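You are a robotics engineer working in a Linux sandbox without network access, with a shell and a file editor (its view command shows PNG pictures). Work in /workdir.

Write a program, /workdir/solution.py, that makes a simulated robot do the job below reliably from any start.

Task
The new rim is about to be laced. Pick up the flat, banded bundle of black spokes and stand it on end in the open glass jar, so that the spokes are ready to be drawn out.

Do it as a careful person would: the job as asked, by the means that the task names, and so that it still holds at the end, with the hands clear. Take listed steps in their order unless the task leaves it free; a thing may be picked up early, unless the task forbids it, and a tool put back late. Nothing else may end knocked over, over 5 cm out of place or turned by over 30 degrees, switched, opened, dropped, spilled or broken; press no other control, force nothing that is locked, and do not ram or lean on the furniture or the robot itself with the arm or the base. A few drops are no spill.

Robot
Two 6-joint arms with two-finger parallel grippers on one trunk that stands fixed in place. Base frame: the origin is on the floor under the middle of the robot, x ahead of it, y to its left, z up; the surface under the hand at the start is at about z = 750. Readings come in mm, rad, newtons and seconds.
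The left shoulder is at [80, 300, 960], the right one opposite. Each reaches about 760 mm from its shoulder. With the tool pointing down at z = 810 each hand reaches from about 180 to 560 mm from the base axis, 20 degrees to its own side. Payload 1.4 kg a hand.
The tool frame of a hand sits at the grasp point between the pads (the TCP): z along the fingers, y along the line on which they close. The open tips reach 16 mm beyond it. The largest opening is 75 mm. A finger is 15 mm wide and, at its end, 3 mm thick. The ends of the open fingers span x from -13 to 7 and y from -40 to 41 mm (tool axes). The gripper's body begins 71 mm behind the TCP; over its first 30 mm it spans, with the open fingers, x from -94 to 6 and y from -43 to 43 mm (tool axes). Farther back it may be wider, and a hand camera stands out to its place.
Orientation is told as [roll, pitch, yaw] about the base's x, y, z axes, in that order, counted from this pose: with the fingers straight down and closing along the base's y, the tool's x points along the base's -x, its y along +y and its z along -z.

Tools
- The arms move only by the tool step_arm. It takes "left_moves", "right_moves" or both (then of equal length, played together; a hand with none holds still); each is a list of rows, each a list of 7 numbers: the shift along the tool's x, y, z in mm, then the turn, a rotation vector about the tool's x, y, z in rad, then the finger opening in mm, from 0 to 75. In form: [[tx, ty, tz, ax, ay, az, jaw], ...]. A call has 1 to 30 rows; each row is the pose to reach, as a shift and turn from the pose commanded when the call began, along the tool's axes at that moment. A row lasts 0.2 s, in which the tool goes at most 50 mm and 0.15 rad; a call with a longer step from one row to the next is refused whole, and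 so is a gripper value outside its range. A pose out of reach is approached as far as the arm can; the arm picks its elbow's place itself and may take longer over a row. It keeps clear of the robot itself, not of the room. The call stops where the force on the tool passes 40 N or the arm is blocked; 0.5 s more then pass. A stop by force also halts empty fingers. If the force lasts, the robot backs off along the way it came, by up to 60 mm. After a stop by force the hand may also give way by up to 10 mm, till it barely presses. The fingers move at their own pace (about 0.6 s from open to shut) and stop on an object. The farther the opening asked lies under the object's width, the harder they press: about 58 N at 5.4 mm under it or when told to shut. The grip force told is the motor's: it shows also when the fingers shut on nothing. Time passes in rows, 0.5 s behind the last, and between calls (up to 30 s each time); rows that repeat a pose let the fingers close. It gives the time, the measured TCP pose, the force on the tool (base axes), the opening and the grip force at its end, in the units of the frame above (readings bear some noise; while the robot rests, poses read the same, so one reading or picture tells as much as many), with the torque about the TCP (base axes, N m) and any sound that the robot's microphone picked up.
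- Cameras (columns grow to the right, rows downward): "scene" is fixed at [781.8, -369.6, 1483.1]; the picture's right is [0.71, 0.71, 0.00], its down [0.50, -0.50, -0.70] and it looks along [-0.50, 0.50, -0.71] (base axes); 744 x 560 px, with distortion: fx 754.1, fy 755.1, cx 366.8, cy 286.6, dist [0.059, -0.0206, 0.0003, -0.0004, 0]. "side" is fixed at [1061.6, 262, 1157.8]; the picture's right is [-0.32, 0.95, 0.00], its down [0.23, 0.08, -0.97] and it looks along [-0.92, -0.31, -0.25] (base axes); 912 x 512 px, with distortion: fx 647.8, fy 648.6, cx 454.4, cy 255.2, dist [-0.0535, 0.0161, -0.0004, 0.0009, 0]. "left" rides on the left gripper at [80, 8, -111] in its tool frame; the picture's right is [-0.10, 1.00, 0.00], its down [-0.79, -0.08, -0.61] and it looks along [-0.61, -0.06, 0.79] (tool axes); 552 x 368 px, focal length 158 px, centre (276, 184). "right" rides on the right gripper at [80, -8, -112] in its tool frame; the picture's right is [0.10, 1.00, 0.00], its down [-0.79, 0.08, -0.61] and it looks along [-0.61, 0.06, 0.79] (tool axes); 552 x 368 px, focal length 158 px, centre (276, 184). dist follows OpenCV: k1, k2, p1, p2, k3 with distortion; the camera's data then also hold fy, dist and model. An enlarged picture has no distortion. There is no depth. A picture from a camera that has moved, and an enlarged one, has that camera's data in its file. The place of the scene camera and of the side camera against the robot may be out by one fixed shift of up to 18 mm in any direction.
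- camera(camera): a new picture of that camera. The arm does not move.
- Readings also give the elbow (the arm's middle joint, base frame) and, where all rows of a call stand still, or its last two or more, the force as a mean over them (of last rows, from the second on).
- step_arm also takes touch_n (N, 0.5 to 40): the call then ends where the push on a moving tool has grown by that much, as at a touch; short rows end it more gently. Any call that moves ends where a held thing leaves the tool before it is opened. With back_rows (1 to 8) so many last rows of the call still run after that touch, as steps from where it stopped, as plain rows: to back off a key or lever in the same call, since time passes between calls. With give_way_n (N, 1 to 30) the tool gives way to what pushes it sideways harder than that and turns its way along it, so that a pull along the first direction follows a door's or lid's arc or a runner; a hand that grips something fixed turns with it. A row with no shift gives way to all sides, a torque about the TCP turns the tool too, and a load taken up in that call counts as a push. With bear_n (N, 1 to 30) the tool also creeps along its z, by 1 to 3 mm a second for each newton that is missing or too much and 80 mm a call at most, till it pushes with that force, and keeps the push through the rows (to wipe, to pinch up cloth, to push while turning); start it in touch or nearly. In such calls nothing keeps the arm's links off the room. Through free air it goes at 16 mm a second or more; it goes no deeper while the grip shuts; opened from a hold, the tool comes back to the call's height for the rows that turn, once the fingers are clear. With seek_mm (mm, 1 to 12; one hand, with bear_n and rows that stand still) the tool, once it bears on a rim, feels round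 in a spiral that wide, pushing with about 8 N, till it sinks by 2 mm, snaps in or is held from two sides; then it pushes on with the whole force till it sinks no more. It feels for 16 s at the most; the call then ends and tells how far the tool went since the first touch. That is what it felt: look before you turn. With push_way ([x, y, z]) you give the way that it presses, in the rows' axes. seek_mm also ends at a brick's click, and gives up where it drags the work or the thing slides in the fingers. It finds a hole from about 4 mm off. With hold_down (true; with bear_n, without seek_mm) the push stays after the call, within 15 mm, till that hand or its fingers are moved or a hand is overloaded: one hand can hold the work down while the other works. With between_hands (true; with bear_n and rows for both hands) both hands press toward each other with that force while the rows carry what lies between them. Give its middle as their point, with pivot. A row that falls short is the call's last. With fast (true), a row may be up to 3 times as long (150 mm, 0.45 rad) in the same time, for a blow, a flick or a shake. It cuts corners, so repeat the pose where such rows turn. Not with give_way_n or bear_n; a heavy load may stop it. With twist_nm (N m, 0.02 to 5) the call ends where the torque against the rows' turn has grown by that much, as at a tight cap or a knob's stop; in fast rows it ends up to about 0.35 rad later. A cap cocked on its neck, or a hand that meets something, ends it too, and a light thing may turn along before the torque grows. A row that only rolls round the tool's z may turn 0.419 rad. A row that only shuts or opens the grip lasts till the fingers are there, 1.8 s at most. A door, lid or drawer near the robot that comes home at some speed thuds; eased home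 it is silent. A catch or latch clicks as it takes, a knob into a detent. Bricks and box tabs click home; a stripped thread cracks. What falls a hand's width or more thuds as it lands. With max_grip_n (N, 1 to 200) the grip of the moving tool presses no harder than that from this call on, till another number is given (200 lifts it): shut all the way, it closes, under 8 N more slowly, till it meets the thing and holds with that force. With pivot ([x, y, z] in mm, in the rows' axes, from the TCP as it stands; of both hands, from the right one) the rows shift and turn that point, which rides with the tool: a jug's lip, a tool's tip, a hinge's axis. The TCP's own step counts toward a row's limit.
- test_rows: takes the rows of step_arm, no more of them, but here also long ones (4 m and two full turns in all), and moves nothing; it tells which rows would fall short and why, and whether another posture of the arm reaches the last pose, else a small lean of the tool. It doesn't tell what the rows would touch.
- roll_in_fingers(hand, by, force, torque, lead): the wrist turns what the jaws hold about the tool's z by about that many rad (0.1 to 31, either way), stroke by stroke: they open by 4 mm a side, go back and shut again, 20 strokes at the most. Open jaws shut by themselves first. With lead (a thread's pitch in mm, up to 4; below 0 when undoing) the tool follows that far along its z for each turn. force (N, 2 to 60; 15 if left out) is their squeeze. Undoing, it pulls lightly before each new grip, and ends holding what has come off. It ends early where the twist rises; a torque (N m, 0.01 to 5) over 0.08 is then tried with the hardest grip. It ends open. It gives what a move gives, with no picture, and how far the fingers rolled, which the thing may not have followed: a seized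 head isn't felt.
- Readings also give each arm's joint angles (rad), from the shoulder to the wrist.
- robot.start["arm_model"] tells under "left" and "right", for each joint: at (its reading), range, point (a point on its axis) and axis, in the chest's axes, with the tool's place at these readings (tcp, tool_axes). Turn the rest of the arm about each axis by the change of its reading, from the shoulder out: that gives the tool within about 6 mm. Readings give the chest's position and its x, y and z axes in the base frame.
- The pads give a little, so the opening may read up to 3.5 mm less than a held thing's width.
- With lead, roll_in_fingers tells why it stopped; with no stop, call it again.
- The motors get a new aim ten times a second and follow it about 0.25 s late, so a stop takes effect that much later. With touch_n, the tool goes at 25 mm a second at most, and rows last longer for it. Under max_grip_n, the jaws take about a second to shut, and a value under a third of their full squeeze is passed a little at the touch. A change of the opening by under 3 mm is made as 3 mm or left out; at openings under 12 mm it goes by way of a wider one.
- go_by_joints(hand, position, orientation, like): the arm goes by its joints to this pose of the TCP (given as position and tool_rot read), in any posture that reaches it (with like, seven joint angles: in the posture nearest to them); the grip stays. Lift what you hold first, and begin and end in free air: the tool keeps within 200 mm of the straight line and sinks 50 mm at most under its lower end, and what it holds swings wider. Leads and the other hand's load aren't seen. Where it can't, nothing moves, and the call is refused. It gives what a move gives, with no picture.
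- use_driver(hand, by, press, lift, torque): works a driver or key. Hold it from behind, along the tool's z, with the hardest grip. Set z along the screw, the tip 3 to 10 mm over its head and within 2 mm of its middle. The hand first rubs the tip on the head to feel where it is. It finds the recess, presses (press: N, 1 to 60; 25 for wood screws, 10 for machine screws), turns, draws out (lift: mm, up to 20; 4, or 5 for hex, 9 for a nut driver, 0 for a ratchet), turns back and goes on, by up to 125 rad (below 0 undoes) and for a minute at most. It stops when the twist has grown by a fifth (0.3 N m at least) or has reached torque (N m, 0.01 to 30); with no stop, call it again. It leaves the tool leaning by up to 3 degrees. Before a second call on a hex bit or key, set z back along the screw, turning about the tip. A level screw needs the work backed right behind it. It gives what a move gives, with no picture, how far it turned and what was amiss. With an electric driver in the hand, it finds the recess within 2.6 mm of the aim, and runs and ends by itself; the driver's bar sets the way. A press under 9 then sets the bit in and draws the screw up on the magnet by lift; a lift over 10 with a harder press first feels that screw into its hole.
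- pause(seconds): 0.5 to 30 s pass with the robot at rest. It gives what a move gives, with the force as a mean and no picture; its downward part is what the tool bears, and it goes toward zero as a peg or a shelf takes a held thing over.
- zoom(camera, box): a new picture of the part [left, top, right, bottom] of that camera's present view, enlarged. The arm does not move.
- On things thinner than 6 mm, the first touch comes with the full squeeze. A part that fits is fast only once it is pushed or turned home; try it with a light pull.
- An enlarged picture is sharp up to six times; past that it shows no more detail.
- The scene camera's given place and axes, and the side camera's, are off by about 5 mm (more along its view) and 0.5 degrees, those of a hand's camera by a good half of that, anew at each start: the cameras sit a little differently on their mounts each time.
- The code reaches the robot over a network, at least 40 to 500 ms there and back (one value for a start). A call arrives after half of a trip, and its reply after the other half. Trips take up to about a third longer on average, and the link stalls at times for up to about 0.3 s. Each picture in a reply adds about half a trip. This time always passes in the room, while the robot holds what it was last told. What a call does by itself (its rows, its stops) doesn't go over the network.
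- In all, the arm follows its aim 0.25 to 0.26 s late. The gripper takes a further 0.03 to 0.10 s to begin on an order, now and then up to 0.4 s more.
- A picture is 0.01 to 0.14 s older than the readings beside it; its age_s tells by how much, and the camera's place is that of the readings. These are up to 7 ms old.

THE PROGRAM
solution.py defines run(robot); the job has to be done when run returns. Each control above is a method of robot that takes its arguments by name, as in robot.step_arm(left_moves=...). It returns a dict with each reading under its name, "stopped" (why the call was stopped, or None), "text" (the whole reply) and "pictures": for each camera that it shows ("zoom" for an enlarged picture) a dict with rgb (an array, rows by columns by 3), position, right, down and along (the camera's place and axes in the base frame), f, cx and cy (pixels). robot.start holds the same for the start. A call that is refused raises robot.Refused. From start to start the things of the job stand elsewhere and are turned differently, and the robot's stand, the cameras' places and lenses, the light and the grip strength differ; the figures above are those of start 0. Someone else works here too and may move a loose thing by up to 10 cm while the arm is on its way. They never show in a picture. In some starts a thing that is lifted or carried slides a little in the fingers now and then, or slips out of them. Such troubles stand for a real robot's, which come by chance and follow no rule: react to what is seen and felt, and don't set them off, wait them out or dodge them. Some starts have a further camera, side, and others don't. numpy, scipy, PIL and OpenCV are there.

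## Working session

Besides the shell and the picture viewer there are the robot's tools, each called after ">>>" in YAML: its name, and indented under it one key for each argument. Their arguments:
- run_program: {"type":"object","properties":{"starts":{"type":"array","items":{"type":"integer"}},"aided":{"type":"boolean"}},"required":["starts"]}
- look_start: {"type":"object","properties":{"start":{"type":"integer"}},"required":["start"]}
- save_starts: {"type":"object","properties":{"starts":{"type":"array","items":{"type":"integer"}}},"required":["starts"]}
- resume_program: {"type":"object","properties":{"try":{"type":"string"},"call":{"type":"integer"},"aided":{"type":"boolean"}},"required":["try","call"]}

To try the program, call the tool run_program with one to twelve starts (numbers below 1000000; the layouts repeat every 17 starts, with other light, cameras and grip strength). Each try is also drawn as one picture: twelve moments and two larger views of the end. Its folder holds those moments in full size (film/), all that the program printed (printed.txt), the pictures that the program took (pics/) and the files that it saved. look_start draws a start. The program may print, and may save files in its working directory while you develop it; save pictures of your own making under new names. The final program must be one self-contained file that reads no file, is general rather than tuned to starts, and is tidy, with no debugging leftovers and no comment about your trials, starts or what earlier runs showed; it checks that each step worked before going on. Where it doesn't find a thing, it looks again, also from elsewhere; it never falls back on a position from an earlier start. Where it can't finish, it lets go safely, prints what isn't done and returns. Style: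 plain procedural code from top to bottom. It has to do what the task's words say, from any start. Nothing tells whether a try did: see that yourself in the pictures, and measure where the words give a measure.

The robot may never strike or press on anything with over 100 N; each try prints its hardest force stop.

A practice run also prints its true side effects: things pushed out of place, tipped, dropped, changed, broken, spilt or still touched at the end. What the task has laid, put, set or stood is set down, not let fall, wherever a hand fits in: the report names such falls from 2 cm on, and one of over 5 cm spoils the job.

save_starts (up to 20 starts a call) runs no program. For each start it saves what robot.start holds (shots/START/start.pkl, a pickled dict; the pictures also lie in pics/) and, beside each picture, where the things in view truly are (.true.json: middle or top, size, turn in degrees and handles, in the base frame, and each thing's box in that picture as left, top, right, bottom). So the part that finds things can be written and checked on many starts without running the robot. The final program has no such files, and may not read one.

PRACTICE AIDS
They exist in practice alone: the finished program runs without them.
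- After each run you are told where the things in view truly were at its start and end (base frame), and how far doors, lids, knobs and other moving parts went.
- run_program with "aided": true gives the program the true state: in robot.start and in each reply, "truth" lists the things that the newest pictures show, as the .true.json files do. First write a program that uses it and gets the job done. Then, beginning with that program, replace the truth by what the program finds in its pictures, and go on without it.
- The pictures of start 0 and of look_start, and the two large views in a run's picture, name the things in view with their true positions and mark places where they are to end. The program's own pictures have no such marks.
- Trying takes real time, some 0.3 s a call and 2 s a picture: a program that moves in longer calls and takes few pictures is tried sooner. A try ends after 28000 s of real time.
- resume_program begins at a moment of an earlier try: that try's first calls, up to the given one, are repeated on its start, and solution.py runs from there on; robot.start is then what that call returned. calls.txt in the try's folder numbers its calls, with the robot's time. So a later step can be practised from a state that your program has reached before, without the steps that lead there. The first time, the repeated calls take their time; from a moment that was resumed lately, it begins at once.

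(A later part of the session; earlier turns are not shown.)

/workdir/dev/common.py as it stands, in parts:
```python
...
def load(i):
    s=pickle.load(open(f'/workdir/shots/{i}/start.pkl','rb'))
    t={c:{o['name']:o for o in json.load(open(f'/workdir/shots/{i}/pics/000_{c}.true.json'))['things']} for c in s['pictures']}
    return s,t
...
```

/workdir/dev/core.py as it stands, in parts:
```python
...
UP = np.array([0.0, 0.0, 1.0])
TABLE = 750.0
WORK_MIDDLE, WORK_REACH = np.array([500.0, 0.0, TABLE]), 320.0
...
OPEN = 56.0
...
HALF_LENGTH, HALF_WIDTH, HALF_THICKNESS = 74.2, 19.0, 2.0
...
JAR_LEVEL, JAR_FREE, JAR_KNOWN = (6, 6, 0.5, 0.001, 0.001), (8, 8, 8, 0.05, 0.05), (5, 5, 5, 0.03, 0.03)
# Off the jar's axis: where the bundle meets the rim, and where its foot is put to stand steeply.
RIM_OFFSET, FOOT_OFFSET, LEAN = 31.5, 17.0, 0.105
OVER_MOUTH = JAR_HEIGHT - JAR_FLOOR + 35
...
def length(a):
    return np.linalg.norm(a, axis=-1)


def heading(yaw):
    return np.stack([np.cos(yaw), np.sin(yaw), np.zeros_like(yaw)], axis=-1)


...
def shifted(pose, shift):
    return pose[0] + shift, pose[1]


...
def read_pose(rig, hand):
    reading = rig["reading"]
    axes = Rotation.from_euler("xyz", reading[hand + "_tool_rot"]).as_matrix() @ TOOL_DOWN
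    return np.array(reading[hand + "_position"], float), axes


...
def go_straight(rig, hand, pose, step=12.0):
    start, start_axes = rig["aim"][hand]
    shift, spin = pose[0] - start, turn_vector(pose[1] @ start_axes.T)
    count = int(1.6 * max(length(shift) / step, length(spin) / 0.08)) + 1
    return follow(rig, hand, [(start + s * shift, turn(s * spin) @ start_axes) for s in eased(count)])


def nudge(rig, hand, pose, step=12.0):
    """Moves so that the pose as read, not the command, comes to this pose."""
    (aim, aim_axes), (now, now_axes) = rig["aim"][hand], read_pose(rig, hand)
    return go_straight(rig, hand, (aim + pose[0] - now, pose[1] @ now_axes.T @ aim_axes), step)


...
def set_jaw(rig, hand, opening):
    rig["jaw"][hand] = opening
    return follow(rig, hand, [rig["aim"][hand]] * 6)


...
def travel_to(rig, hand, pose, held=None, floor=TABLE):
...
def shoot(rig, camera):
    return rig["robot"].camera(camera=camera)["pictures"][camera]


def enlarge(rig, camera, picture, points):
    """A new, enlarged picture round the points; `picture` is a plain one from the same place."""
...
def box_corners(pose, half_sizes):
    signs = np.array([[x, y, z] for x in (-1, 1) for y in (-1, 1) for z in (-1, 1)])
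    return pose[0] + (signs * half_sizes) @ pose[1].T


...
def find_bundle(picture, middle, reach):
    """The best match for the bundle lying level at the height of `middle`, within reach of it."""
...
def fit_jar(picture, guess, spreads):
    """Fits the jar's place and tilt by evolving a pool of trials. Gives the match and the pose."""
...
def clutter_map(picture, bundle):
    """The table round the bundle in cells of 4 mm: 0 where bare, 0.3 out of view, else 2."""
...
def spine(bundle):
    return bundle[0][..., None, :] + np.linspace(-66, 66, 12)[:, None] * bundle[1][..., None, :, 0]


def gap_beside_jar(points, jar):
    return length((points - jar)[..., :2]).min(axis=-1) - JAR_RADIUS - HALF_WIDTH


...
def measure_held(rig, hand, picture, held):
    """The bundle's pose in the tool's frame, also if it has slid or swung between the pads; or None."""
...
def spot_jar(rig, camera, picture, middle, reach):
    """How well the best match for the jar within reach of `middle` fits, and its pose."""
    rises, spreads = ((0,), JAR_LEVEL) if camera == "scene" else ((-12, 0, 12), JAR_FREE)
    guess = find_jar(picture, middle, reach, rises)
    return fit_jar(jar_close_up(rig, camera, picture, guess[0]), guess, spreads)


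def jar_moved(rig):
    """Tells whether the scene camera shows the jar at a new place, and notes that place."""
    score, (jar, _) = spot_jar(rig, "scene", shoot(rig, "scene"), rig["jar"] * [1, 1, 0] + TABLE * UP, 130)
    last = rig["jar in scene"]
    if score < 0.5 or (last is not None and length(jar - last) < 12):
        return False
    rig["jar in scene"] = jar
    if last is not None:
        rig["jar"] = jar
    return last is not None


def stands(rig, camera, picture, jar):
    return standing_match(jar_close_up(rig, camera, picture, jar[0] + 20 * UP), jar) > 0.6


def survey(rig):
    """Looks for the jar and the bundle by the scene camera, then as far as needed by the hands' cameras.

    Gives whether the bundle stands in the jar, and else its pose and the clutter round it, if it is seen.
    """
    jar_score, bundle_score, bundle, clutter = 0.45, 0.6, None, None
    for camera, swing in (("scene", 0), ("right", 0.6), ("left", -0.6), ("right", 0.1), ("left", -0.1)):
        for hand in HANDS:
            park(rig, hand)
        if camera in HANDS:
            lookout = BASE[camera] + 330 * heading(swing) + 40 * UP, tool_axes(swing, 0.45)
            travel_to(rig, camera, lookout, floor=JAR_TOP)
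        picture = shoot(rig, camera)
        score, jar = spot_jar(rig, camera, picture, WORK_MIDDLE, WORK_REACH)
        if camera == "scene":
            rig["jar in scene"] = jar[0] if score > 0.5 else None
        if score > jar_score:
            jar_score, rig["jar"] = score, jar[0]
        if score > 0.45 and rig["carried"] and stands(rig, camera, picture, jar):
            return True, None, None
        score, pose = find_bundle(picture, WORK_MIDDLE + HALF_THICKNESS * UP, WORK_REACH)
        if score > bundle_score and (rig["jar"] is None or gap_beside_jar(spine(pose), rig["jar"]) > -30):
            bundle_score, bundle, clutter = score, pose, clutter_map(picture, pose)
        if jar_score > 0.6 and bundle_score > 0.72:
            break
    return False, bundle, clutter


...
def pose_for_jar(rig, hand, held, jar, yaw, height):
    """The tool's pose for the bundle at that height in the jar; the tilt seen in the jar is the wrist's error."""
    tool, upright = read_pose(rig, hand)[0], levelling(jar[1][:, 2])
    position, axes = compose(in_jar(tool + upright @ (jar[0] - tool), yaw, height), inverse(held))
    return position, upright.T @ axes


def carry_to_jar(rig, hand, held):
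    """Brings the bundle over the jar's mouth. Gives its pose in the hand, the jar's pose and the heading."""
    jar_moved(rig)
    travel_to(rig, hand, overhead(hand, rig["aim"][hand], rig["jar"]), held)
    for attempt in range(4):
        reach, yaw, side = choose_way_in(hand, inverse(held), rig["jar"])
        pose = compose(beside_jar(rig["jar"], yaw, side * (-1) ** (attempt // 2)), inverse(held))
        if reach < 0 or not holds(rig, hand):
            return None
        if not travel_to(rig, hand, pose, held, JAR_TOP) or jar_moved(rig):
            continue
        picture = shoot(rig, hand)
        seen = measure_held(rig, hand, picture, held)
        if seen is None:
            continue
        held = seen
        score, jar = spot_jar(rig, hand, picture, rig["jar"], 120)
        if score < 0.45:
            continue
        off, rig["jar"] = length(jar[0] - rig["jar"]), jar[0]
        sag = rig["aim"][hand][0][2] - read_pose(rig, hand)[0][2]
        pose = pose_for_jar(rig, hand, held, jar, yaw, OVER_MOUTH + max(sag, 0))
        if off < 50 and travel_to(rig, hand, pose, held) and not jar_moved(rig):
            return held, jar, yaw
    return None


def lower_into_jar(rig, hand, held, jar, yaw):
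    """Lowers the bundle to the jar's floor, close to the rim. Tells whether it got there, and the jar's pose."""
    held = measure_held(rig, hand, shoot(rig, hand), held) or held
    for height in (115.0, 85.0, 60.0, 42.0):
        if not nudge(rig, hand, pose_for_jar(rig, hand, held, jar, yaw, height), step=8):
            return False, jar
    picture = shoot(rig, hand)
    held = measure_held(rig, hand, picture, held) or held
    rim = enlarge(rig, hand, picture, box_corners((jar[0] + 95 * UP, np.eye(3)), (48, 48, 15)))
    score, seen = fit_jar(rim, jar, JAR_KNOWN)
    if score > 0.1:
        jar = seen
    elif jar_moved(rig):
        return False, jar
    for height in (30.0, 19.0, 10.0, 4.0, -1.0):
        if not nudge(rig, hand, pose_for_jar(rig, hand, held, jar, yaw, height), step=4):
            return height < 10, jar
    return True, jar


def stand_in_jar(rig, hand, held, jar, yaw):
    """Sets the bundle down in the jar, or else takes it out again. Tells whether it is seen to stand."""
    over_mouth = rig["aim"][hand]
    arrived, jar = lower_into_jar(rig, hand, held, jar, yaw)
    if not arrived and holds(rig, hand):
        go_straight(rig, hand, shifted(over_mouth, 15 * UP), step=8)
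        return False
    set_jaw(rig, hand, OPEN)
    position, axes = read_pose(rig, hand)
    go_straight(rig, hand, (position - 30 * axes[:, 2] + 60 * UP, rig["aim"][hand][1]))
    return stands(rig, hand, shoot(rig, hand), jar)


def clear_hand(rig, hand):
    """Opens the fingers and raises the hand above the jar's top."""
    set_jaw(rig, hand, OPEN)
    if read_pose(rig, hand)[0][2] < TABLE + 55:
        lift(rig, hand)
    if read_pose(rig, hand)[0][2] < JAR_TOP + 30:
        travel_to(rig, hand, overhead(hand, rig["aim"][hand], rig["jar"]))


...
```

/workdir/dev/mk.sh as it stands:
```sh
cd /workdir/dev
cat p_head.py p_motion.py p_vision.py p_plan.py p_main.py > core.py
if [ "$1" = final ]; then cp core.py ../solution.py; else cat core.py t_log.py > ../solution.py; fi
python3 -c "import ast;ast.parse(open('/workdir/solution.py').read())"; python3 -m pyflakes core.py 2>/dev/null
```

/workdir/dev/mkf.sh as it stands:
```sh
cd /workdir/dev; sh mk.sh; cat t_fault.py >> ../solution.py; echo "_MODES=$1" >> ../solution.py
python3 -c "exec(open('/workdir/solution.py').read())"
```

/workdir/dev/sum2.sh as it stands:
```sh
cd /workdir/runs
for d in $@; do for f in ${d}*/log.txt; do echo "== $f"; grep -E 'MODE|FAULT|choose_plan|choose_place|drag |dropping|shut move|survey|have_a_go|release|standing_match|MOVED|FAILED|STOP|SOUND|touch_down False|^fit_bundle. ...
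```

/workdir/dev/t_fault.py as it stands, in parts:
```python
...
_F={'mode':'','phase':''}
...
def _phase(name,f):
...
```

```bash
cd /workdir/dev; python3 - <<'E'
def sub(f,a,b):
    s=open(f).read(); assert s.count(a)==1,(f,a,s.count(a)); open(f,'w').write(s.replace(a,b))
sub('p_head.py','31.5, 17.0, 0.105','31.5, 16.3, 0.105')
sub('p_main.py','''def jar_moved(rig):
    """Tells whether the scene camera shows the jar at a new place, and notes that place."""
    score, (jar, _) = spot_jar(rig, "scene", shoot(rig, "scene"), rig["jar"] * [1, 1, 0] + TABLE * UP, 130)
    last = rig["jar in scene"]
    if score < 0.5 or (last is not None and length(jar - last) < 12):
        return False
    rig["jar in scene"] = jar
    if last is not None:
        rig["jar"] = jar
    return last is not None
''','''def jar_moved(rig, if_unseen=False):
    """Tells whether the scene camera shows the jar at a new place, and notes that place."""
    score, (jar, _) = spot_jar(rig, "scene", shoot(rig, "scene"), np.r_[rig["jar"][:2], TABLE], 130)
    if score < 0.5:
        return if_unseen
    last, rig["jar in scene"] = rig["jar in scene"], jar
    moved = length(jar - rig["jar"]) > 50 if last is None else length(jar - last) > 12
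    if moved:
        rig["jar"] = jar
    return moved
''')
sub('p_main.py','''        if score > 0.45 and rig["carried"] and stands(rig, camera, picture, jar):
            return True, None, None
        score, pose = find_bundle(picture, WORK_MIDDLE + HALF_THICKNESS * UP, WORK_REACH)
        if score > bundle_score and (rig["jar"] is None or gap_beside_jar(spine(pose), rig["jar"]) > -30):
            bundle_score, bundle, clutter = score, pose, clutter_map(picture, pose)
''','''        match, pose = find_bundle(picture, WORK_MIDDLE + HALF_THICKNESS * UP, WORK_REACH)
        if match > bundle_score and (score < 0.45 or gap_beside_jar(spine(pose), jar[0]) > -20):
            bundle_score, bundle, clutter = match, pose, clutter_map(picture, pose)
        if rig["carried"] and score > 0.45 and bundle_score < 0.72 and stands(rig, camera, picture, jar):
            return True, None, None
''')
sub('p_main.py','''        if off < 50 and travel_to(rig, hand, pose, held) and not jar_moved(rig):
            return held, jar, yaw
''','''        if off > 50 or not travel_to(rig, hand, pose, held):
            continue
        held = measure_held(rig, hand, shoot(rig, hand), held) or held
        if steer(rig, hand, held, jar, yaw, [115.0]) and not jar_moved(rig, if_unseen=attempt == 0):
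            return held, jar, yaw
''')
sub('p_main.py','''def carry_to_jar(''','''def steer(rig, hand, held, jar, yaw, heights):
    """Takes the bundle down the jar through these heights. Tells whether nothing stopped it."""
    return all(nudge(rig, hand, pose_for_jar(rig, hand, held, jar, yaw, height), step=8 if height > 40 else 4)
               for height in heights)


def carry_to_jar(''')
s=open('p_main.py').read()
i=s.index('def lower_into_jar'); j=s.index('def clear_hand')
s=s[:i]+'''def lower_into_jar(rig, hand, held, jar, yaw):
    """Lowers the bundle to the jar's floor, just short of the rim. Gives the jar's pose, or None if hindered."""
    if not steer(rig, hand, held, jar, yaw, [85.0, 60.0, 42.0]):
        return None
    picture = shoot(rig, hand)
    held = measure_held(rig, hand, picture, held) or held
    rim = enlarge(rig, hand, picture, box_corners((jar[0] + 95 * UP, np.eye(3)), (48, 48, 15)))
    score, seen = fit_jar(rim, jar, JAR_KNOWN)
    if score > 0.1:
        jar = seen
    elif jar_moved(rig, if_unseen=True):
        return None
    if not steer(rig, hand, held, jar, yaw, [30.0, 19.0, 10.0]):
        return None
    steer(rig, hand, held, jar, yaw, [4.0, -1.0])
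    for _ in range(3):
        miss = (pose_for_jar(rig, hand, held, jar, yaw, 0.0)[0] - read_pose(rig, hand)[0]) @ heading(yaw)
        if abs(miss) < 1.3:
            break
        go_straight(rig, hand, shifted(rig["aim"][hand], miss * heading(yaw)))
    return jar


def stand_in_jar(rig, hand, held, jar, yaw):
    """Sets the bundle down in the jar, or else takes it out again. Tells whether it is seen to stand."""
    over_mouth = shifted(rig["aim"][hand], 35 * UP)
    jar = lower_into_jar(rig, hand, held, jar, yaw)
    if jar is None:
        go_straight(rig, hand, over_mouth, step=8)
        return False
    set_jaw(rig, hand, OPEN)
    position, axes = read_pose(rig, hand)
    go_straight(rig, hand, (position - 30 * axes[:, 2] + 60 * UP, rig["aim"][hand][1]))
    return stands(rig, hand, shoot(rig, hand), jar)


'''+s[j:]
open('p_main.py','w').write(s)
E
sh mk.sh; cat > e24.py <<'E'
from core import *
import pickle,glob
for d in ['019_start39','019_start42','019_start43']:
    L=pickle.load(open(f'/workdir/runs/{d}/log.pkl','rb'))
    sc=[e for e in L if e['k']=='camera' and e['cam']=='scene']
    for e in sc[-2:]:
        m,p=find_bundle(e['pic'],WORK_MIDDLE+2*UP,WORK_REACH)
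        j=[o for o in e['truth'] if o['name']=='glass jar'][0]['centre']
        print(d,round(m,2),p[0].round(),gap_beside_jar(spine(p),np.array(j)).round())
E
python3 e24.py
```

```text
019_start39 0.65 [462.  65. 752.] 8.0
019_start39 0.56 [278. 104. 752.] 252.0
019_start42 0.62 [596. 213. 752.] -11.0
019_start42 0.64 [595. 138. 752.] -54.0
019_start43 0.56 [334.  71. 752.] 127.0
019_start43 0.56 [334.  71. 752.] 127.0
```

```bash
cd /workdir/dev; cat >> t_fault.py <<'E'
_phase('overhead',lambda a:'carry2' if _F['phase']=='carry' else _F['phase'])
E
sh mkf.sh "{2:'jar:carry2:70:-70',5:'jar:h115:-60:60',9:'bundle:-50:75',14:'bundle:30:-40',10:'',16:'drag0.0'}"
```

```text
(no output)
```

>>> run_program:
  starts: [70,73,77,48,44,50]
  aided: true

```text
start 70: the program ran to its end; ended at 103 s after 60 calls; force stops 0; side effects: none; picture: runs/020_start70/film.png
truly, at the start (base frame, mm): bundle of spokes middle [455.0, -70.0, 752.0], turned 119.0 degrees; glass jar middle [600.0, 50.0, 801.0], turned -90.0 degrees; spoke nipple middle [658.0, 324.0, 870.0], turned 27.0 degrees; spoke nipple middle [663.0, 290.0, 876.0], turned 37.0 degrees; spoke nipple middle [661.0, 359.0, 863.0], turned 42.0 degrees; spanner middle [635.0, -350.0, 754.0], turned -78.0 degrees; spoke nipple middle [675.0, 256.0, 878.0], turned 32.0 degrees; spoke nipple middle [672.0, 392.0, 853.0], turned 23.0 degrees; spoke nipple middle [694.0, 226.0, 878.0], turned 31.0 degrees; spoke 3 anticlockwise of the valve hole middle [721.0, 308.0, 842.0], turned to -0.0 degrees (shut 0.0, open 25.0); spoke 5 anticlockwise of the valve hole middle [724.0, 292.0, 842.0], turned to 0.0 degrees (shut 0.0, open 25.0); spoke 4 anticlockwise of the valve hole middle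 [728.0, 318.0, 867.0], turned to -0.0 degrees (shut 0.0, open 25.0); spoke 2 anticlockwise of the valve hole middle [727.0, 333.0, 862.0], turned to -0.0 degrees (shut 0.0, open 25.0); spoke nipple middle [718.0, 200.0, 875.0], turned 34.0 degrees; spoke 1 anticlockwise of the valve hole middle [733.0, 369.0, 825.0], turned to -0.0 degrees (shut 0.0, open 25.0); spoke 6 anticlockwise of the valve hole middle [756.0, 259.0, 867.0], turned to -0.0 degrees (shut 0.0, open 25.0)
truly, at the end (base frame, mm): bundle of spokes middle [622.0, 68.0, 828.0], turned 32.0 degrees; glass jar middle [600.0, 50.0, 801.0], turned -90.0 degrees; spoke nipple middle [661.0, 359.0, 863.0], turned 42.0 degrees; spoke nipple middle [658.0, 324.0, 870.0], turned 27.0 degrees; spoke nipple middle [672.0, 392.0, 853.0], turned 23.0 degrees; spanner middle [635.0, -350.0, 754.0], turned -78.0 degrees; spoke nipple middle [663.0, 290.0, 876.0], turned 37.0 degrees; spoke nipple middle [675.0, 256.0, 878.0], turned 32.0 degrees; spoke 2 anticlockwise of the valve hole middle [727.0, 333.0, 862.0], turned to -0.0 degrees (shut 0.0, open 25.0); spoke nipple middle [694.0, 226.0, 878.0], turned 31.0 degrees; spoke 4 anticlockwise of the valve hole middle [728.0, 318.0, 867.0], turned to -0.0 degrees (shut 0.0, open 25.0); spoke 3 anticlockwise of the valve hole middle [721.0, 308.0, 842.0], turned to -0.0 degrees (shut 0.0, open 25.0); kitchen scale tare button middle [644.0, -625.0, 769.0], slid to -0.0 (shut 0.0, open 2.0); spoke 1 anticlockwise of the valve hole middle [733.0, 369.0, 825.0], turned to -0.0 degrees (shut 0.0, open 25.0); spoke 5 anticlockwise of the valve hole middle [724.0, 292.0, 842.0], turned to 0.0 degrees (shut 0.0, open 25.0); spoke 27 anticlockwise of the valve hole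 middle [743.0, 382.0, 822.0], turned to -0.0 degrees (shut 0.0, open 25.0)
truly, parts that move: spoke 3 anticlockwise of the valve hole turns from 0 (shut) to 25 (open) degrees: -0 at the start, -0 to -0 on the way, -0 at the end; spoke 5 anticlockwise of the valve hole turns from 0 (shut) to 25 (open) degrees: 0 at the start, 0 to 0 on the way, 0 at the end; spoke 4 anticlockwise of the valve hole turns from 0 (shut) to 25 (open) degrees: -0 at the start, -0 to -0 on the way, -0 at the end; spoke 2 anticlockwise of the valve hole turns from 0 (shut) to 25 (open) degrees: -0 at the start, -0 to -0 on the way, -0 at the end; spoke 1 anticlockwise of the valve hole turns from 0 (shut) to 25 (open) degrees: -0 at the start, -0 to -0 on the way, -0 at the end; spoke 6 anticlockwise of the valve hole turns from 0 (shut) to 25 (open) degrees: -0 at the start, -0 to -0 on the way, -0 at the end; kitchen scale tare button slides from 0 (shut) to 2 (open) mm: -0 at the start, -0 to -0 on the way, -0 at the end; spoke 27 anticlockwise of the valve hole turns from 0 (shut) to 25 (open) degrees: -0 at the start, -0 to -0 on the way, -0 at the end
MODE jar:carry2:70:-70
The bundle stands in the jar.

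start 73: the program ran to its end; ended at 123 s after 71 calls; force stops 0; side effects: none; picture: runs/020_start73/film.png
truly, at the start (base frame, mm): bundle of spokes middle [418.0, -110.0, 752.0], turned 89.0 degrees; glass jar middle [600.0, 100.0, 801.0], turned -90.0 degrees; spoke nipple middle [658.0, 374.0, 870.0], turned 27.0 degrees; spanner middle [635.0, -300.0, 754.0], turned -78.0 degrees; spoke 3 anticlockwise of the valve hole middle [721.0, 358.0, 842.0], turned to -0.0 degrees (shut 0.0, open 25.0); spoke 5 anticlockwise of the valve hole middle [724.0, 342.0, 842.0], turned to 0.0 degrees (shut 0.0, open 25.0); spoke 4 anticlockwise of the valve hole middle [728.0, 368.0, 867.0], turned to -0.0 degrees (shut 0.0, open 25.0); spoke 2 anticlockwise of the valve hole middle [727.0, 383.0, 862.0], turned to -0.0 degrees (shut 0.0, open 25.0); spoke 6 anticlockwise of the valve hole middle [756.0, 309.0, 867.0], turned to -0.0 degrees (shut 0.0, open 25.0); spoke 1 anticlockwise of the valve hole middle [733.0, 419.0, 825.0], turned to -0.0 degrees (shut 0.0, open 25.0); spoke 8 anticlockwise of the valve hole middle [768.0, 299.0, 868.0], turned to 0.0 degrees (shut 0.0, open 25.0); spoke 27 anticlockwise of the valve hole middle [743.0, 432.0, 822.0], turned to -0.0 degrees (shut 0.0, open 25.0); spoke 28 anticlockwise of the valve hole middle [753.0, 440.0, 846.0], turned to -0.0 degrees (shut 0.0, open 25.0); kitchen scale tare button middle [644.0, -575.0, 769.0], slid to -0.0 (shut 0.0, open 2.0); oily sprocket middle [775.0, -370.0, 751.0], turned -90.0 degrees; sprockets on the hub middle [799.0, 363.0, 786.0], turned to -0.0 degrees (shut 0.0, open 360.0)
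truly, at the end (base frame, mm): bundle of spokes middle [620.0, 121.0, 828.0], turned 47.0 degrees; glass jar middle [600.0, 100.0, 801.0], turned -90.0 degrees; spoke nipple middle [658.0, 374.0, 870.0], turned 27.0 degrees; spanner middle [635.0, -300.0, 754.0], turned -78.0 degrees; spoke 2 anticlockwise of the valve hole middle [727.0, 383.0, 862.0], turned to -0.0 degrees (shut 0.0, open 25.0); spoke 3 anticlockwise of the valve hole middle [721.0, 358.0, 842.0], turned to -0.0 degrees (shut 0.0, open 25.0); spoke 4 anticlockwise of the valve hole middle [728.0, 368.0, 867.0], turned to -0.0 degrees (shut 0.0, open 25.0); spoke 5 anticlockwise of the valve hole middle [724.0, 342.0, 842.0], turned to 0.0 degrees (shut 0.0, open 25.0); spoke 1 anticlockwise of the valve hole middle [733.0, 419.0, 825.0], turned to -0.0 degrees (shut 0.0, open 25.0); spoke 27 anticlockwise of the valve hole middle [743.0, 432.0, 822.0], turned to -0.0 degrees (shut 0.0, open 25.0); spoke 28 anticlockwise of the valve hole middle [753.0, 440.0, 846.0], turned to -0.0 degrees (shut 0.0, open 25.0); spoke 6 anticlockwise of the valve hole middle [756.0, 309.0, 867.0], turned to -0.0 degrees (shut 0.0, open 25.0); kitchen scale middle [730.0, -520.0, 759.0], turned -90.0 degrees; spoke 26 anticlockwise of the valve hole middle [764.0, 448.0, 838.0], turned to -0.0 degrees (shut 0.0, open 25.0)
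truly, parts that move: spoke 3 anticlockwise of the valve hole turns from 0 (shut) to 25 (open) degrees: -0 at the start, -0 to -0 on the way, -0 at the end; spoke 5 anticlockwise of the valve hole turns from 0 (shut) to 25 (open) degrees: 0 at the start, 0 to 0 on the way, 0 at the end; spoke 4 anticlockwise of the valve hole turns from 0 (shut) to 25 (open) degrees: -0 at the start, -0 to -0 on the way, -0 at the end; spoke 2 anticlockwise of the valve hole turns from 0 (shut) to 25 (open) degrees: -0 at the start, -0 to -0 on the way, -0 at the end; spoke 6 anticlockwise of the valve hole turns from 0 (shut) to 25 (open) degrees: -0 at the start, -0 to -0 on the way, -0 at the end; spoke 1 anticlockwise of the valve hole turns from 0 (shut) to 25 (open) degrees: -0 at the start, -0 to -0 on the way, -0 at the end; spoke 8 anticlockwise of the valve hole turns from 0 (shut) to 25 (open) degrees: 0 at the start, 0 to 0 on the way, 0 at the end; spoke 27 anticlockwise of the valve hole turns from 0 (shut) to 25 (open) degrees: -0 at the start, -0 to -0 on the way, -0 at the end
MODE jar:h115:-60:60
The bundle stands in the jar.

start 77: the program ran to its end; ended at 126 s after 68 calls; force stops 0; side effects: none; picture: runs/020_start77/film.png
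truly, at the start (base frame, mm): bundle of spokes middle [445.0, -123.0, 752.0], turned 120.0 degrees; glass jar middle [529.0, 44.0, 801.0], turned -105.0 degrees; spoke nipple middle [708.0, 324.0, 870.0], turned 27.0 degrees; spoke nipple middle [713.0, 290.0, 876.0], turned 37.0 degrees; spoke nipple middle [711.0, 359.0, 863.0], turned 42.0 degrees; spanner middle [685.0, -350.0, 754.0], turned -78.0 degrees; spoke nipple middle [725.0, 256.0, 878.0], turned 32.0 degrees; spoke nipple middle [744.0, 226.0, 878.0], turned 31.0 degrees; spoke 3 anticlockwise of the valve hole middle [771.0, 308.0, 842.0], turned to -0.0 degrees (shut 0.0, open 25.0); spoke 5 anticlockwise of the valve hole middle [774.0, 292.0, 842.0], turned to 0.0 degrees (shut 0.0, open 25.0); spoke 4 anticlockwise of the valve hole middle [778.0, 318.0, 867.0], turned to -0.0 degrees (shut 0.0, open 25.0); spoke 2 anticlockwise of the valve hole middle [777.0, 333.0, 862.0], turned to -0.0 degrees (shut 0.0, open 25.0); spoke 1 anticlockwise of the valve hole middle [783.0, 369.0, 825.0], turned to -0.0 degrees (shut 0.0, open 25.0); spoke 27 anticlockwise of the valve hole middle [793.0, 382.0, 822.0], turned to -0.0 degrees (shut 0.0, open 25.0); spoke 6 anticlockwise of the valve hole middle [806.0, 259.0, 867.0], turned to -0.0 degrees (shut 0.0, open 25.0); spoke 7 anticlockwise of the valve hole middle [815.0, 242.0, 842.0], turned to 0.0 degrees (shut 0.0, open 25.0)
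truly, at the end (base frame, mm): bundle of spokes middle [552.0, 62.0, 828.0], turned 39.0 degrees; glass jar middle [529.0, 44.0, 801.0], turned -105.0 degrees; spoke nipple middle [711.0, 359.0, 863.0], turned 42.0 degrees; spoke nipple middle [708.0, 324.0, 870.0], turned 27.0 degrees; spanner middle [685.0, -350.0, 754.0], turned -78.0 degrees; spoke nipple middle [713.0, 290.0, 876.0], turned 37.0 degrees; spoke nipple middle [725.0, 256.0, 878.0], turned 32.0 degrees
truly, parts that move: spoke 3 anticlockwise of the valve hole turns from 0 (shut) to 25 (open) degrees: -0 at the start, -0 to -0 on the way, -0 at the end; spoke 5 anticlockwise of the valve hole turns from 0 (shut) to 25 (open) degrees: 0 at the start, 0 to 0 on the way, 0 at the end; spoke 4 anticlockwise of the valve hole turns from 0 (shut) to 25 (open) degrees: -0 at the start, -0 to -0 on the way, -0 at the end; spoke 2 anticlockwise of the valve hole turns from 0 (shut) to 25 (open) degrees: -0 at the start, -0 to -0 on the way, -0 at the end; spoke 1 anticlockwise of the valve hole turns from 0 (shut) to 25 (open) degrees: -0 at the start, -0 to -0 on the way, -0 at the end; spoke 27 anticlockwise of the valve hole turns from 0 (shut) to 25 (open) degrees: -0 at the start, -0 to -0 on the way, -0 at the end; spoke 6 anticlockwise of the valve hole turns from 0 (shut) to 25 (open) degrees: -0 at the start, -0 to -0 on the way, -0 at the end; spoke 7 anticlockwise of the valve hole turns from 0 (shut) to 25 (open) degrees: 0 at the start, 0 to 0 on the way, 0 at the end
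MODE bundle:-50:75
The bundle stands in the jar.

start 48: the program ran to its end; ended at 169 s after 88 calls; force stops 0; side effects: none; picture: runs/020_start48/film.png
truly, at the start (base frame, mm): bundle of spokes middle [453.0, -64.0, 752.0], turned 32.0 degrees; glass jar middle [650.0, 100.0, 801.0], turned -90.0 degrees; spanner middle [685.0, -300.0, 754.0], turned -78.0 degrees; spoke nipple middle [725.0, 306.0, 878.0], turned 32.0 degrees; spoke nipple middle [744.0, 276.0, 878.0], turned 31.0 degrees; spoke nipple middle [768.0, 250.0, 875.0], turned 34.0 degrees; spoke 3 anticlockwise of the valve hole middle [771.0, 358.0, 842.0], turned to -0.0 degrees (shut 0.0, open 25.0); spoke nipple middle [798.0, 231.0, 870.0], turned 22.0 degrees; spoke 1 anticlockwise of the valve hole middle [783.0, 419.0, 825.0], turned to -0.0 degrees (shut 0.0, open 25.0); spoke 6 anticlockwise of the valve hole middle [806.0, 309.0, 867.0], turned to -0.0 degrees (shut 0.0, open 25.0); axle nut middle [790.0, -235.0, 754.0], turned -90.0 degrees; kitchen scale tare button middle [694.0, -575.0, 769.0], slid to -0.0 (shut 0.0, open 2.0); spoke 7 anticlockwise of the valve hole middle [815.0, 292.0, 842.0], turned to 0.0 degrees (shut 0.0, open 25.0); spoke 8 anticlockwise of the valve hole middle [818.0, 299.0, 868.0], turned to 0.0 degrees (shut 0.0, open 25.0); spoke 27 anticlockwise of the valve hole middle [793.0, 432.0, 822.0], turned to -0.0 degrees (shut 0.0, open 25.0)
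truly, at the end (base frame, mm): bundle of spokes middle [676.0, 95.0, 827.0], turned -12.0 degrees; glass jar middle [650.0, 100.0, 801.0], turned -90.0 degrees; spoke nipple middle [725.0, 306.0, 878.0], turned 32.0 degrees; spanner middle [685.0, -300.0, 754.0], turned -78.0 degrees; kitchen scale tare button middle [694.0, -575.0, 769.0], slid to -0.0 (shut 0.0, open 2.0); spoke nipple middle [744.0, 276.0, 878.0], turned 31.0 degrees; spoke 3 anticlockwise of the valve hole middle [771.0, 358.0, 842.0], turned to -0.0 degrees (shut 0.0, open 25.0)
truly, parts that move: spoke 3 anticlockwise of the valve hole turns from 0 (shut) to 25 (open) degrees: -0 at the start, -0 to -0 on the way, -0 at the end; spoke 1 anticlockwise of the valve hole turns from 0 (shut) to 25 (open) degrees: -0 at the start, -0 to -0 on the way, -0 at the end; spoke 6 anticlockwise of the valve hole turns from 0 (shut) to 25 (open) degrees: -0 at the start, -0 to -0 on the way, -0 at the end; kitchen scale tare button slides from 0 (shut) to 2 (open) mm: -0 at the start, -0 to -0 on the way, -0 at the end; spoke 7 anticlockwise of the valve hole turns from 0 (shut) to 25 (open) degrees: 0 at the start, 0 to 0 on the way, 0 at the end; spoke 8 anticlockwise of the valve hole turns from 0 (shut) to 25 (open) degrees: 0 at the start, 0 to 0 on the way, 0 at the end; spoke 27 anticlockwise of the valve hole turns from 0 (shut) to 25 (open) degrees: -0 at the start, -0 to -0 on the way, -0 at the end; spoke 9 anticlockwise of the valve hole turns from 0 (shut) to 25 (open) degrees: 0 at the start, 0 to 0 on the way, 0 at the end
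MODE bundle:30:-40
The bundle stands in the jar.

start 44: the program ran to its end; ended at 184 s after 96 calls; force stops 0; side effects: none; picture: runs/020_start44/film.png
truly, at the start (base frame, mm): bundle of spokes middle [547.0, -9.0, 752.0], turned -5.0 degrees; glass jar middle [530.0, 130.0, 801.0], turned -7.0 degrees; spoke nipple middle [713.0, 340.0, 876.0], turned 37.0 degrees; spanner middle [685.0, -300.0, 754.0], turned -78.0 degrees; spoke nipple middle [708.0, 374.0, 870.0], turned 27.0 degrees; spoke nipple middle [725.0, 306.0, 878.0], turned 32.0 degrees; spoke nipple middle [711.0, 409.0, 863.0], turned 42.0 degrees; spoke nipple middle [744.0, 276.0, 878.0], turned 31.0 degrees; spoke nipple middle [722.0, 442.0, 853.0], turned 23.0 degrees; spoke nipple middle [768.0, 250.0, 875.0], turned 34.0 degrees; spoke 3 anticlockwise of the valve hole middle [771.0, 358.0, 842.0], turned to -0.0 degrees (shut 0.0, open 25.0); spoke 5 anticlockwise of the valve hole middle [774.0, 342.0, 842.0], turned to 0.0 degrees (shut 0.0, open 25.0); spoke nipple middle [739.0, 471.0, 843.0], turned 46.0 degrees; spoke 4 anticlockwise of the valve hole middle [778.0, 368.0, 867.0], turned to -0.0 degrees (shut 0.0, open 25.0); spoke 2 anticlockwise of the valve hole middle [777.0, 383.0, 862.0], turned to -0.0 degrees (shut 0.0, open 25.0); spoke nipple middle [798.0, 231.0, 870.0], turned 22.0 degrees
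truly, at the end (base frame, mm): bundle of spokes middle [474.0, 180.0, 827.0], turned 50.0 degrees; glass jar middle [456.0, 160.0, 801.0], turned -7.0 degrees; spoke nipple middle [708.0, 374.0, 870.0], turned 27.0 degrees; spoke nipple middle [711.0, 409.0, 863.0], turned 42.0 degrees; spoke nipple middle [713.0, 340.0, 876.0], turned 37.0 degrees; spoke nipple middle [722.0, 442.0, 853.0], turned 23.0 degrees; spanner middle [685.0, -300.0, 754.0], turned -78.0 degrees; spoke nipple middle [725.0, 306.0, 878.0], turned 32.0 degrees; spoke nipple middle [739.0, 471.0, 843.0], turned 46.0 degrees; kitchen scale tare button middle [694.0, -575.0, 769.0], slid to -0.0 (shut 0.0, open 2.0); spoke nipple middle [744.0, 276.0, 878.0], turned 31.0 degrees; spoke nipple middle [762.0, 495.0, 831.0], turned 22.0 degrees
truly, parts that move: spoke 3 anticlockwise of the valve hole turns from 0 (shut) to 25 (open) degrees: -0 at the start, -0 to -0 on the way, -0 at the end; spoke 5 anticlockwise of the valve hole turns from 0 (shut) to 25 (open) degrees: 0 at the start, 0 to 0 on the way, 0 at the end; spoke 4 anticlockwise of the valve hole turns from 0 (shut) to 25 (open) degrees: -0 at the start, -0 to -0 on the way, -0 at the end; spoke 2 anticlockwise of the valve hole turns from 0 (shut) to 25 (open) degrees: -0 at the start, -0 to -0 on the way, -0 at the end; kitchen scale tare button slides from 0 (shut) to 2 (open) mm: -0 at the start, -0 to -0 on the way, -0 at the end; spoke 7 anticlockwise of the valve hole turns from 0 (shut) to 25 (open) degrees: 0 at the start, 0 to 0 on the way, 0 at the end; spoke 6 anticlockwise of the valve hole turns from 0 (shut) to 25 (open) degrees: -0 at the start, -0 to -0 on the way, -0 at the end; spoke 8 anticlockwise of the valve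 hole turns from 0 (shut) to 25 (open) degrees: 0 at the start, 0 to 0 on the way, 0 at the end
MODE 
The bundle stands in the jar.

start 50: the program ran to its end; ended at 219 s after 129 calls; force stops 0; side effects: none; picture: runs/020_start50/film.png
truly, at the start (base frame, mm): bundle of spokes middle [476.0, -77.0, 752.0], turned -96.0 degrees; glass jar middle [481.0, 170.0, 801.0], turned -137.0 degrees; spanner middle [635.0, -250.0, 754.0], turned -78.0 degrees; spoke nipple middle [663.0, 390.0, 876.0], turned 37.0 degrees; spoke nipple middle [658.0, 424.0, 870.0], turned 27.0 degrees; spoke 5 anticlockwise of the valve hole middle [724.0, 392.0, 842.0], turned to 0.0 degrees (shut 0.0, open 25.0); spoke 3 anticlockwise of the valve hole middle [721.0, 408.0, 842.0], turned to -0.0 degrees (shut 0.0, open 25.0); kitchen scale tare button middle [644.0, -525.0, 769.0], slid to -0.0 (shut 0.0, open 2.0); spoke 4 anticlockwise of the valve hole middle [728.0, 418.0, 867.0], turned to -0.0 degrees (shut 0.0, open 25.0); spoke 2 anticlockwise of the valve hole middle [727.0, 433.0, 862.0], turned to -0.0 degrees (shut 0.0, open 25.0); spoke 6 anticlockwise of the valve hole middle [756.0, 359.0, 867.0], turned to -0.0 degrees (shut 0.0, open 25.0); spoke 7 anticlockwise of the valve hole middle [765.0, 342.0, 842.0], turned to 0.0 degrees (shut 0.0, open 25.0); spoke 8 anticlockwise of the valve hole middle [768.0, 349.0, 868.0], turned to 0.0 degrees (shut 0.0, open 25.0); spoke 1 anticlockwise of the valve hole middle [733.0, 469.0, 825.0], turned to -0.0 degrees (shut 0.0, open 25.0); axle nut middle [740.0, -185.0, 754.0], turned -90.0 degrees; spoke 9 anticlockwise of the valve hole middle [778.0, 335.0, 836.0], turned to 0.0 degrees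 (shut 0.0, open 25.0)
truly, at the end (base frame, mm): bundle of spokes middle [497.0, 192.0, 827.0], turned 56.0 degrees; glass jar middle [481.0, 170.0, 801.0], turned -137.0 degrees; spoke nipple middle [658.0, 424.0, 870.0], turned 27.0 degrees; spoke nipple middle [663.0, 390.0, 876.0], turned 37.0 degrees; spanner middle [635.0, -250.0, 754.0], turned -78.0 degrees; spoke 3 anticlockwise of the valve hole middle [721.0, 408.0, 842.0], turned to -0.0 degrees (shut 0.0, open 25.0); spoke 4 anticlockwise of the valve hole middle [728.0, 418.0, 867.0], turned to -0.0 degrees (shut 0.0, open 25.0); spoke 2 anticlockwise of the valve hole middle [727.0, 433.0, 862.0], turned to -0.0 degrees (shut 0.0, open 25.0); spoke 5 anticlockwise of the valve hole middle [724.0, 392.0, 842.0], turned to 0.0 degrees (shut 0.0, open 25.0); spoke 1 anticlockwise of the valve hole middle [733.0, 469.0, 825.0], turned to -0.0 degrees (shut 0.0, open 25.0); spoke 27 anticlockwise of the valve hole middle [743.0, 482.0, 822.0], turned to -0.0 degrees (shut 0.0, open 25.0); spoke 6 anticlockwise of the valve hole middle [756.0, 359.0, 867.0], turned to -0.0 degrees (shut 0.0, open 25.0); kitchen scale middle [730.0, -470.0, 759.0], turned -90.0 degrees; spoke 8 anticlockwise of the valve hole middle [768.0, 349.0, 868.0], turned to 0.0 degrees (shut 0.0, open 25.0); spoke 7 anticlockwise of the valve hole middle [765.0, 342.0, 842.0], turned to 0.0 degrees (shut 0.0, open 25.0)
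truly, parts that move: spoke 5 anticlockwise of the valve hole turns from 0 (shut) to 25 (open) degrees: 0 at the start, 0 to 0 on the way, 0 at the end; spoke 3 anticlockwise of the valve hole turns from 0 (shut) to 25 (open) degrees: -0 at the start, -0 to -0 on the way, -0 at the end; kitchen scale tare button slides from 0 (shut) to 2 (open) mm: -0 at the start, -0 to -0 on the way, -0 at the end; spoke 4 anticlockwise of the valve hole turns from 0 (shut) to 25 (open) degrees: -0 at the start, -0 to -0 on the way, -0 at the end; spoke 2 anticlockwise of the valve hole turns from 0 (shut) to 25 (open) degrees: -0 at the start, -0 to -0 on the way, -0 at the end; spoke 6 anticlockwise of the valve hole turns from 0 (shut) to 25 (open) degrees: -0 at the start, -0 to -0 on the way, -0 at the end; spoke 7 anticlockwise of the valve hole turns from 0 (shut) to 25 (open) degrees: 0 at the start, 0 to 0 on the way, 0 at the end; spoke 8 anticlockwise of the valve hole turns from 0 (shut) to 25 (open) degrees: 0 at the start, 0 to 0 on the way, 0 at the end
MODE drag0.0
The bundle stands in the jar.
```

```bash
cd /workdir/dev; sh sum2.sh 020_start44 | cut -c1-135; grep -E "fit_jar|MOVED|touch_down" ../runs/020_start44/log.txt | cut -c1-100 | head -14; sh sum2.sh 020_start70 020_start73 020_start77 020_start48 020_start50 | grep -vE 'survey|standing_match scene 0.3|choose_place|shut move|FAULT' | cut -c1-135
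```

```text
== 020_start44/log.txt
MODE 
survey False [544.   1. 752.] [528. 143. 750.] t 4.2
choose_plan 0.73 left [-55.   0.  20.] turn at[544.   1. 752.] yaw -4
jar_moved MOVED
have_a_go the bundle could not be picked up
survey False [544.   1. 752.] [453. 173. 750.] t 27.5
choose_plan 0.73 right [-55.   0.  20.] turn at[544.   1. 752.] yaw -4
choose_place 0.94 [468. -88. 752.] -63
have_a_go the bundle could not be brought into the jar
survey False [466. -77. 752.] [453. 173. 750.] t 87.4
choose_plan 1.00 right [ 52.   0. -11.] stand at[466. -77. 752.] yaw -64
release BELIEF foot 17.6 0.8 1.7 lean 5.8 -0.3 rim 27.5  TRUE foot 17.6 -1.0 0.3 lean 5.0 0.4 rim 26.2 jartilt 0
standing_match right 0.92 TRUE foot 12.8 -0.8 0.4 lean 10.9 0.1 rim 31.6 jartilt 0
have_a_go None
fit_jar scene q0.80 at[528. 143. 750.] d[-0. -1. -0.] tilt[ 0. -0.] err[-2. 13. -0.]
fit_jar scene q0.51 at[453. 174. 750.] d[-1.  1. -0.] tilt[0. 0.] err[-3. 14. -0.]
jar_moved MOVED
fit_jar scene q0.79 at[453. 173. 750.] d[ 1. -3.  0.] tilt[-0. -0.] err[-3. 13.  0.]
fit_jar scene q0.54 at[454. 174. 750.] d[-1. -1.  0.] tilt[-0.  0.] err[-2. 14.  0.]
fit_jar right q0.59 at[464. 158. 742.] d[ 0. -6.  4.] tilt[-1. -1.] err[ 8. -2. -8.]
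fit_jar scene q0.59 at[453. 174. 750.] d[-0.  1. -0.] tilt[0. 0.] err[-3. 14. -0.]
touch_down True t56 at[489.   1. 769.] lag[ 2.  1. 23.] F[-1. -1.  7.] gap 55.9
fit_jar scene q0.53 at[454. 173. 750.] d[ 0.  1. -0.] tilt[-0. -0.] err[-2. 13. -0.]
fit_jar scene q0.56 at[454. 173. 750.] d[ 0. -3. -0.] tilt[ 0. -0.] err[-2. 13. -0.]
touch_down True t75 at[444. -32. 770.] lag[ 0.  1. 10.] F[-4. -3.  4.] gap 37.5
fit_jar scene q0.79 at[453. 173. 750.] d[ 1. -3. -0.] tilt[-0.  0.] err[-3. 13. -0.]
fit_jar scene q0.79 at[453. 173. 750.] d[ 2. -2.  0.] tilt[-0. -0.] err[-3. 13.  0.]
fit_jar right q0.06 at[571.  77. 748.] d[ 1. -1. -6.] tilt[-2.  4.] err[115. -83.  -2.]
== 020_start70/log.txt
MODE jar:carry2:70:-70
choose_plan 1.00 right [ 52.   0. -11.] stand at[456. -76. 752.] yaw 120
jar_moved MOVED
release BELIEF foot 16.7 -0.4 0.9 lean 5.8 -0.0 rim 26.7  TRUE foot 21.8 3.5 0.3 lean 5.0 -0.1 rim 30.4 jartilt 0
standing_match right 0.91 TRUE foot 21.8 3.4 0.3 lean 5.0 -0.0 rim 30.4 jartilt 0
have_a_go None
== 020_start73/log.txt
MODE jar:h115:-60:60
choose_plan 1.00 right [ 52.   0. -11.] stand at[ 404. -115.  752.] yaw 88
jar_moved MOVED
release BELIEF foot 23.0 -1.5 2.5 lean 3.6 0.7 rim 29.1  TRUE foot 21.1 -0.2 0.2 lean 4.0 0.5 rim 28.0 jartilt 0
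standing_match right 0.93 TRUE foot 20.0 -0.9 0.6 lean 7.0 -0.2 rim 32.0 jartilt 0
have_a_go None
== 020_start77/log.txt
MODE bundle:-50:75
choose_plan 1.00 right [ 52.   0. -11.] stand at[389. -55. 752.] yaw 120
have_a_go the bundle could not be picked up
choose_plan 0.75 right [ 52.   0. -11.] stand at[ 439. -130.  752.] yaw 120
release BELIEF foot 18.1 0.0 0.4 lean 5.6 -0.1 rim 27.8  TRUE foot 21.4 0.8 0.3 lean 5.0 -0.3 rim 29.9 jartilt 0
standing_match right 0.91 TRUE foot 21.5 0.3 0.4 lean 6.0 0.2 rim 31.8 jartilt 0
have_a_go None
== 020_start48/log.txt
MODE bundle:30:-40
choose_plan 0.80 right [-55.   0.   0.] turn at[480. -95. 752.] yaw 32
have_a_go the bundle could not be brought into the jar
choose_plan 1.00 left [ 52.   0. -11.] stand at[434.  23. 752.] yaw 76
release BELIEF foot 17.3 1.0 1.5 lean 5.8 -0.1 rim 27.2  TRUE foot 16.3 3.4 0.4 lean 5.9 0.7 rim 26.5 jartilt 0
standing_match left 0.88 TRUE foot 12.2 2.2 0.4 lean 10.8 1.5 rim 30.8 jartilt 0
have_a_go None
== 020_start50/log.txt
MODE drag0.0
choose_plan forced (np.float64(0.9675500385208241), 'right', (0, np.float64(3.7), 0.0), 'drag')
drag from [476.0, -77.0, 752.0] -96.0
drag to ([432.0, -135.0, 752.0], -96.0)
have_a_go the bundle could not be picked up
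choose_plan 0.93 right [ 52.   0. -11.] stand at[ 441. -141.  752.] yaw -96
choose_plan 0.89 right [-55. 180.   0.] turn at[ 442. -135.  756.] yaw -101
have_a_go the bundle could not be brought into the jar
choose_plan 1.00 right [ 52.   0. -11.] stand at[ 442. -135.  752.] yaw -84
release BELIEF foot 17.5 0.1 1.5 lean 5.8 -0.1 rim 27.4  TRUE foot 22.8 3.0 1.3 lean 5.0 0.2 rim 31.3 jartilt 1
standing_match right 0.93 TRUE foot 14.3 1.0 0.1 lean 9.9 1.3 rim 31.3 jartilt 0
have_a_go None
```

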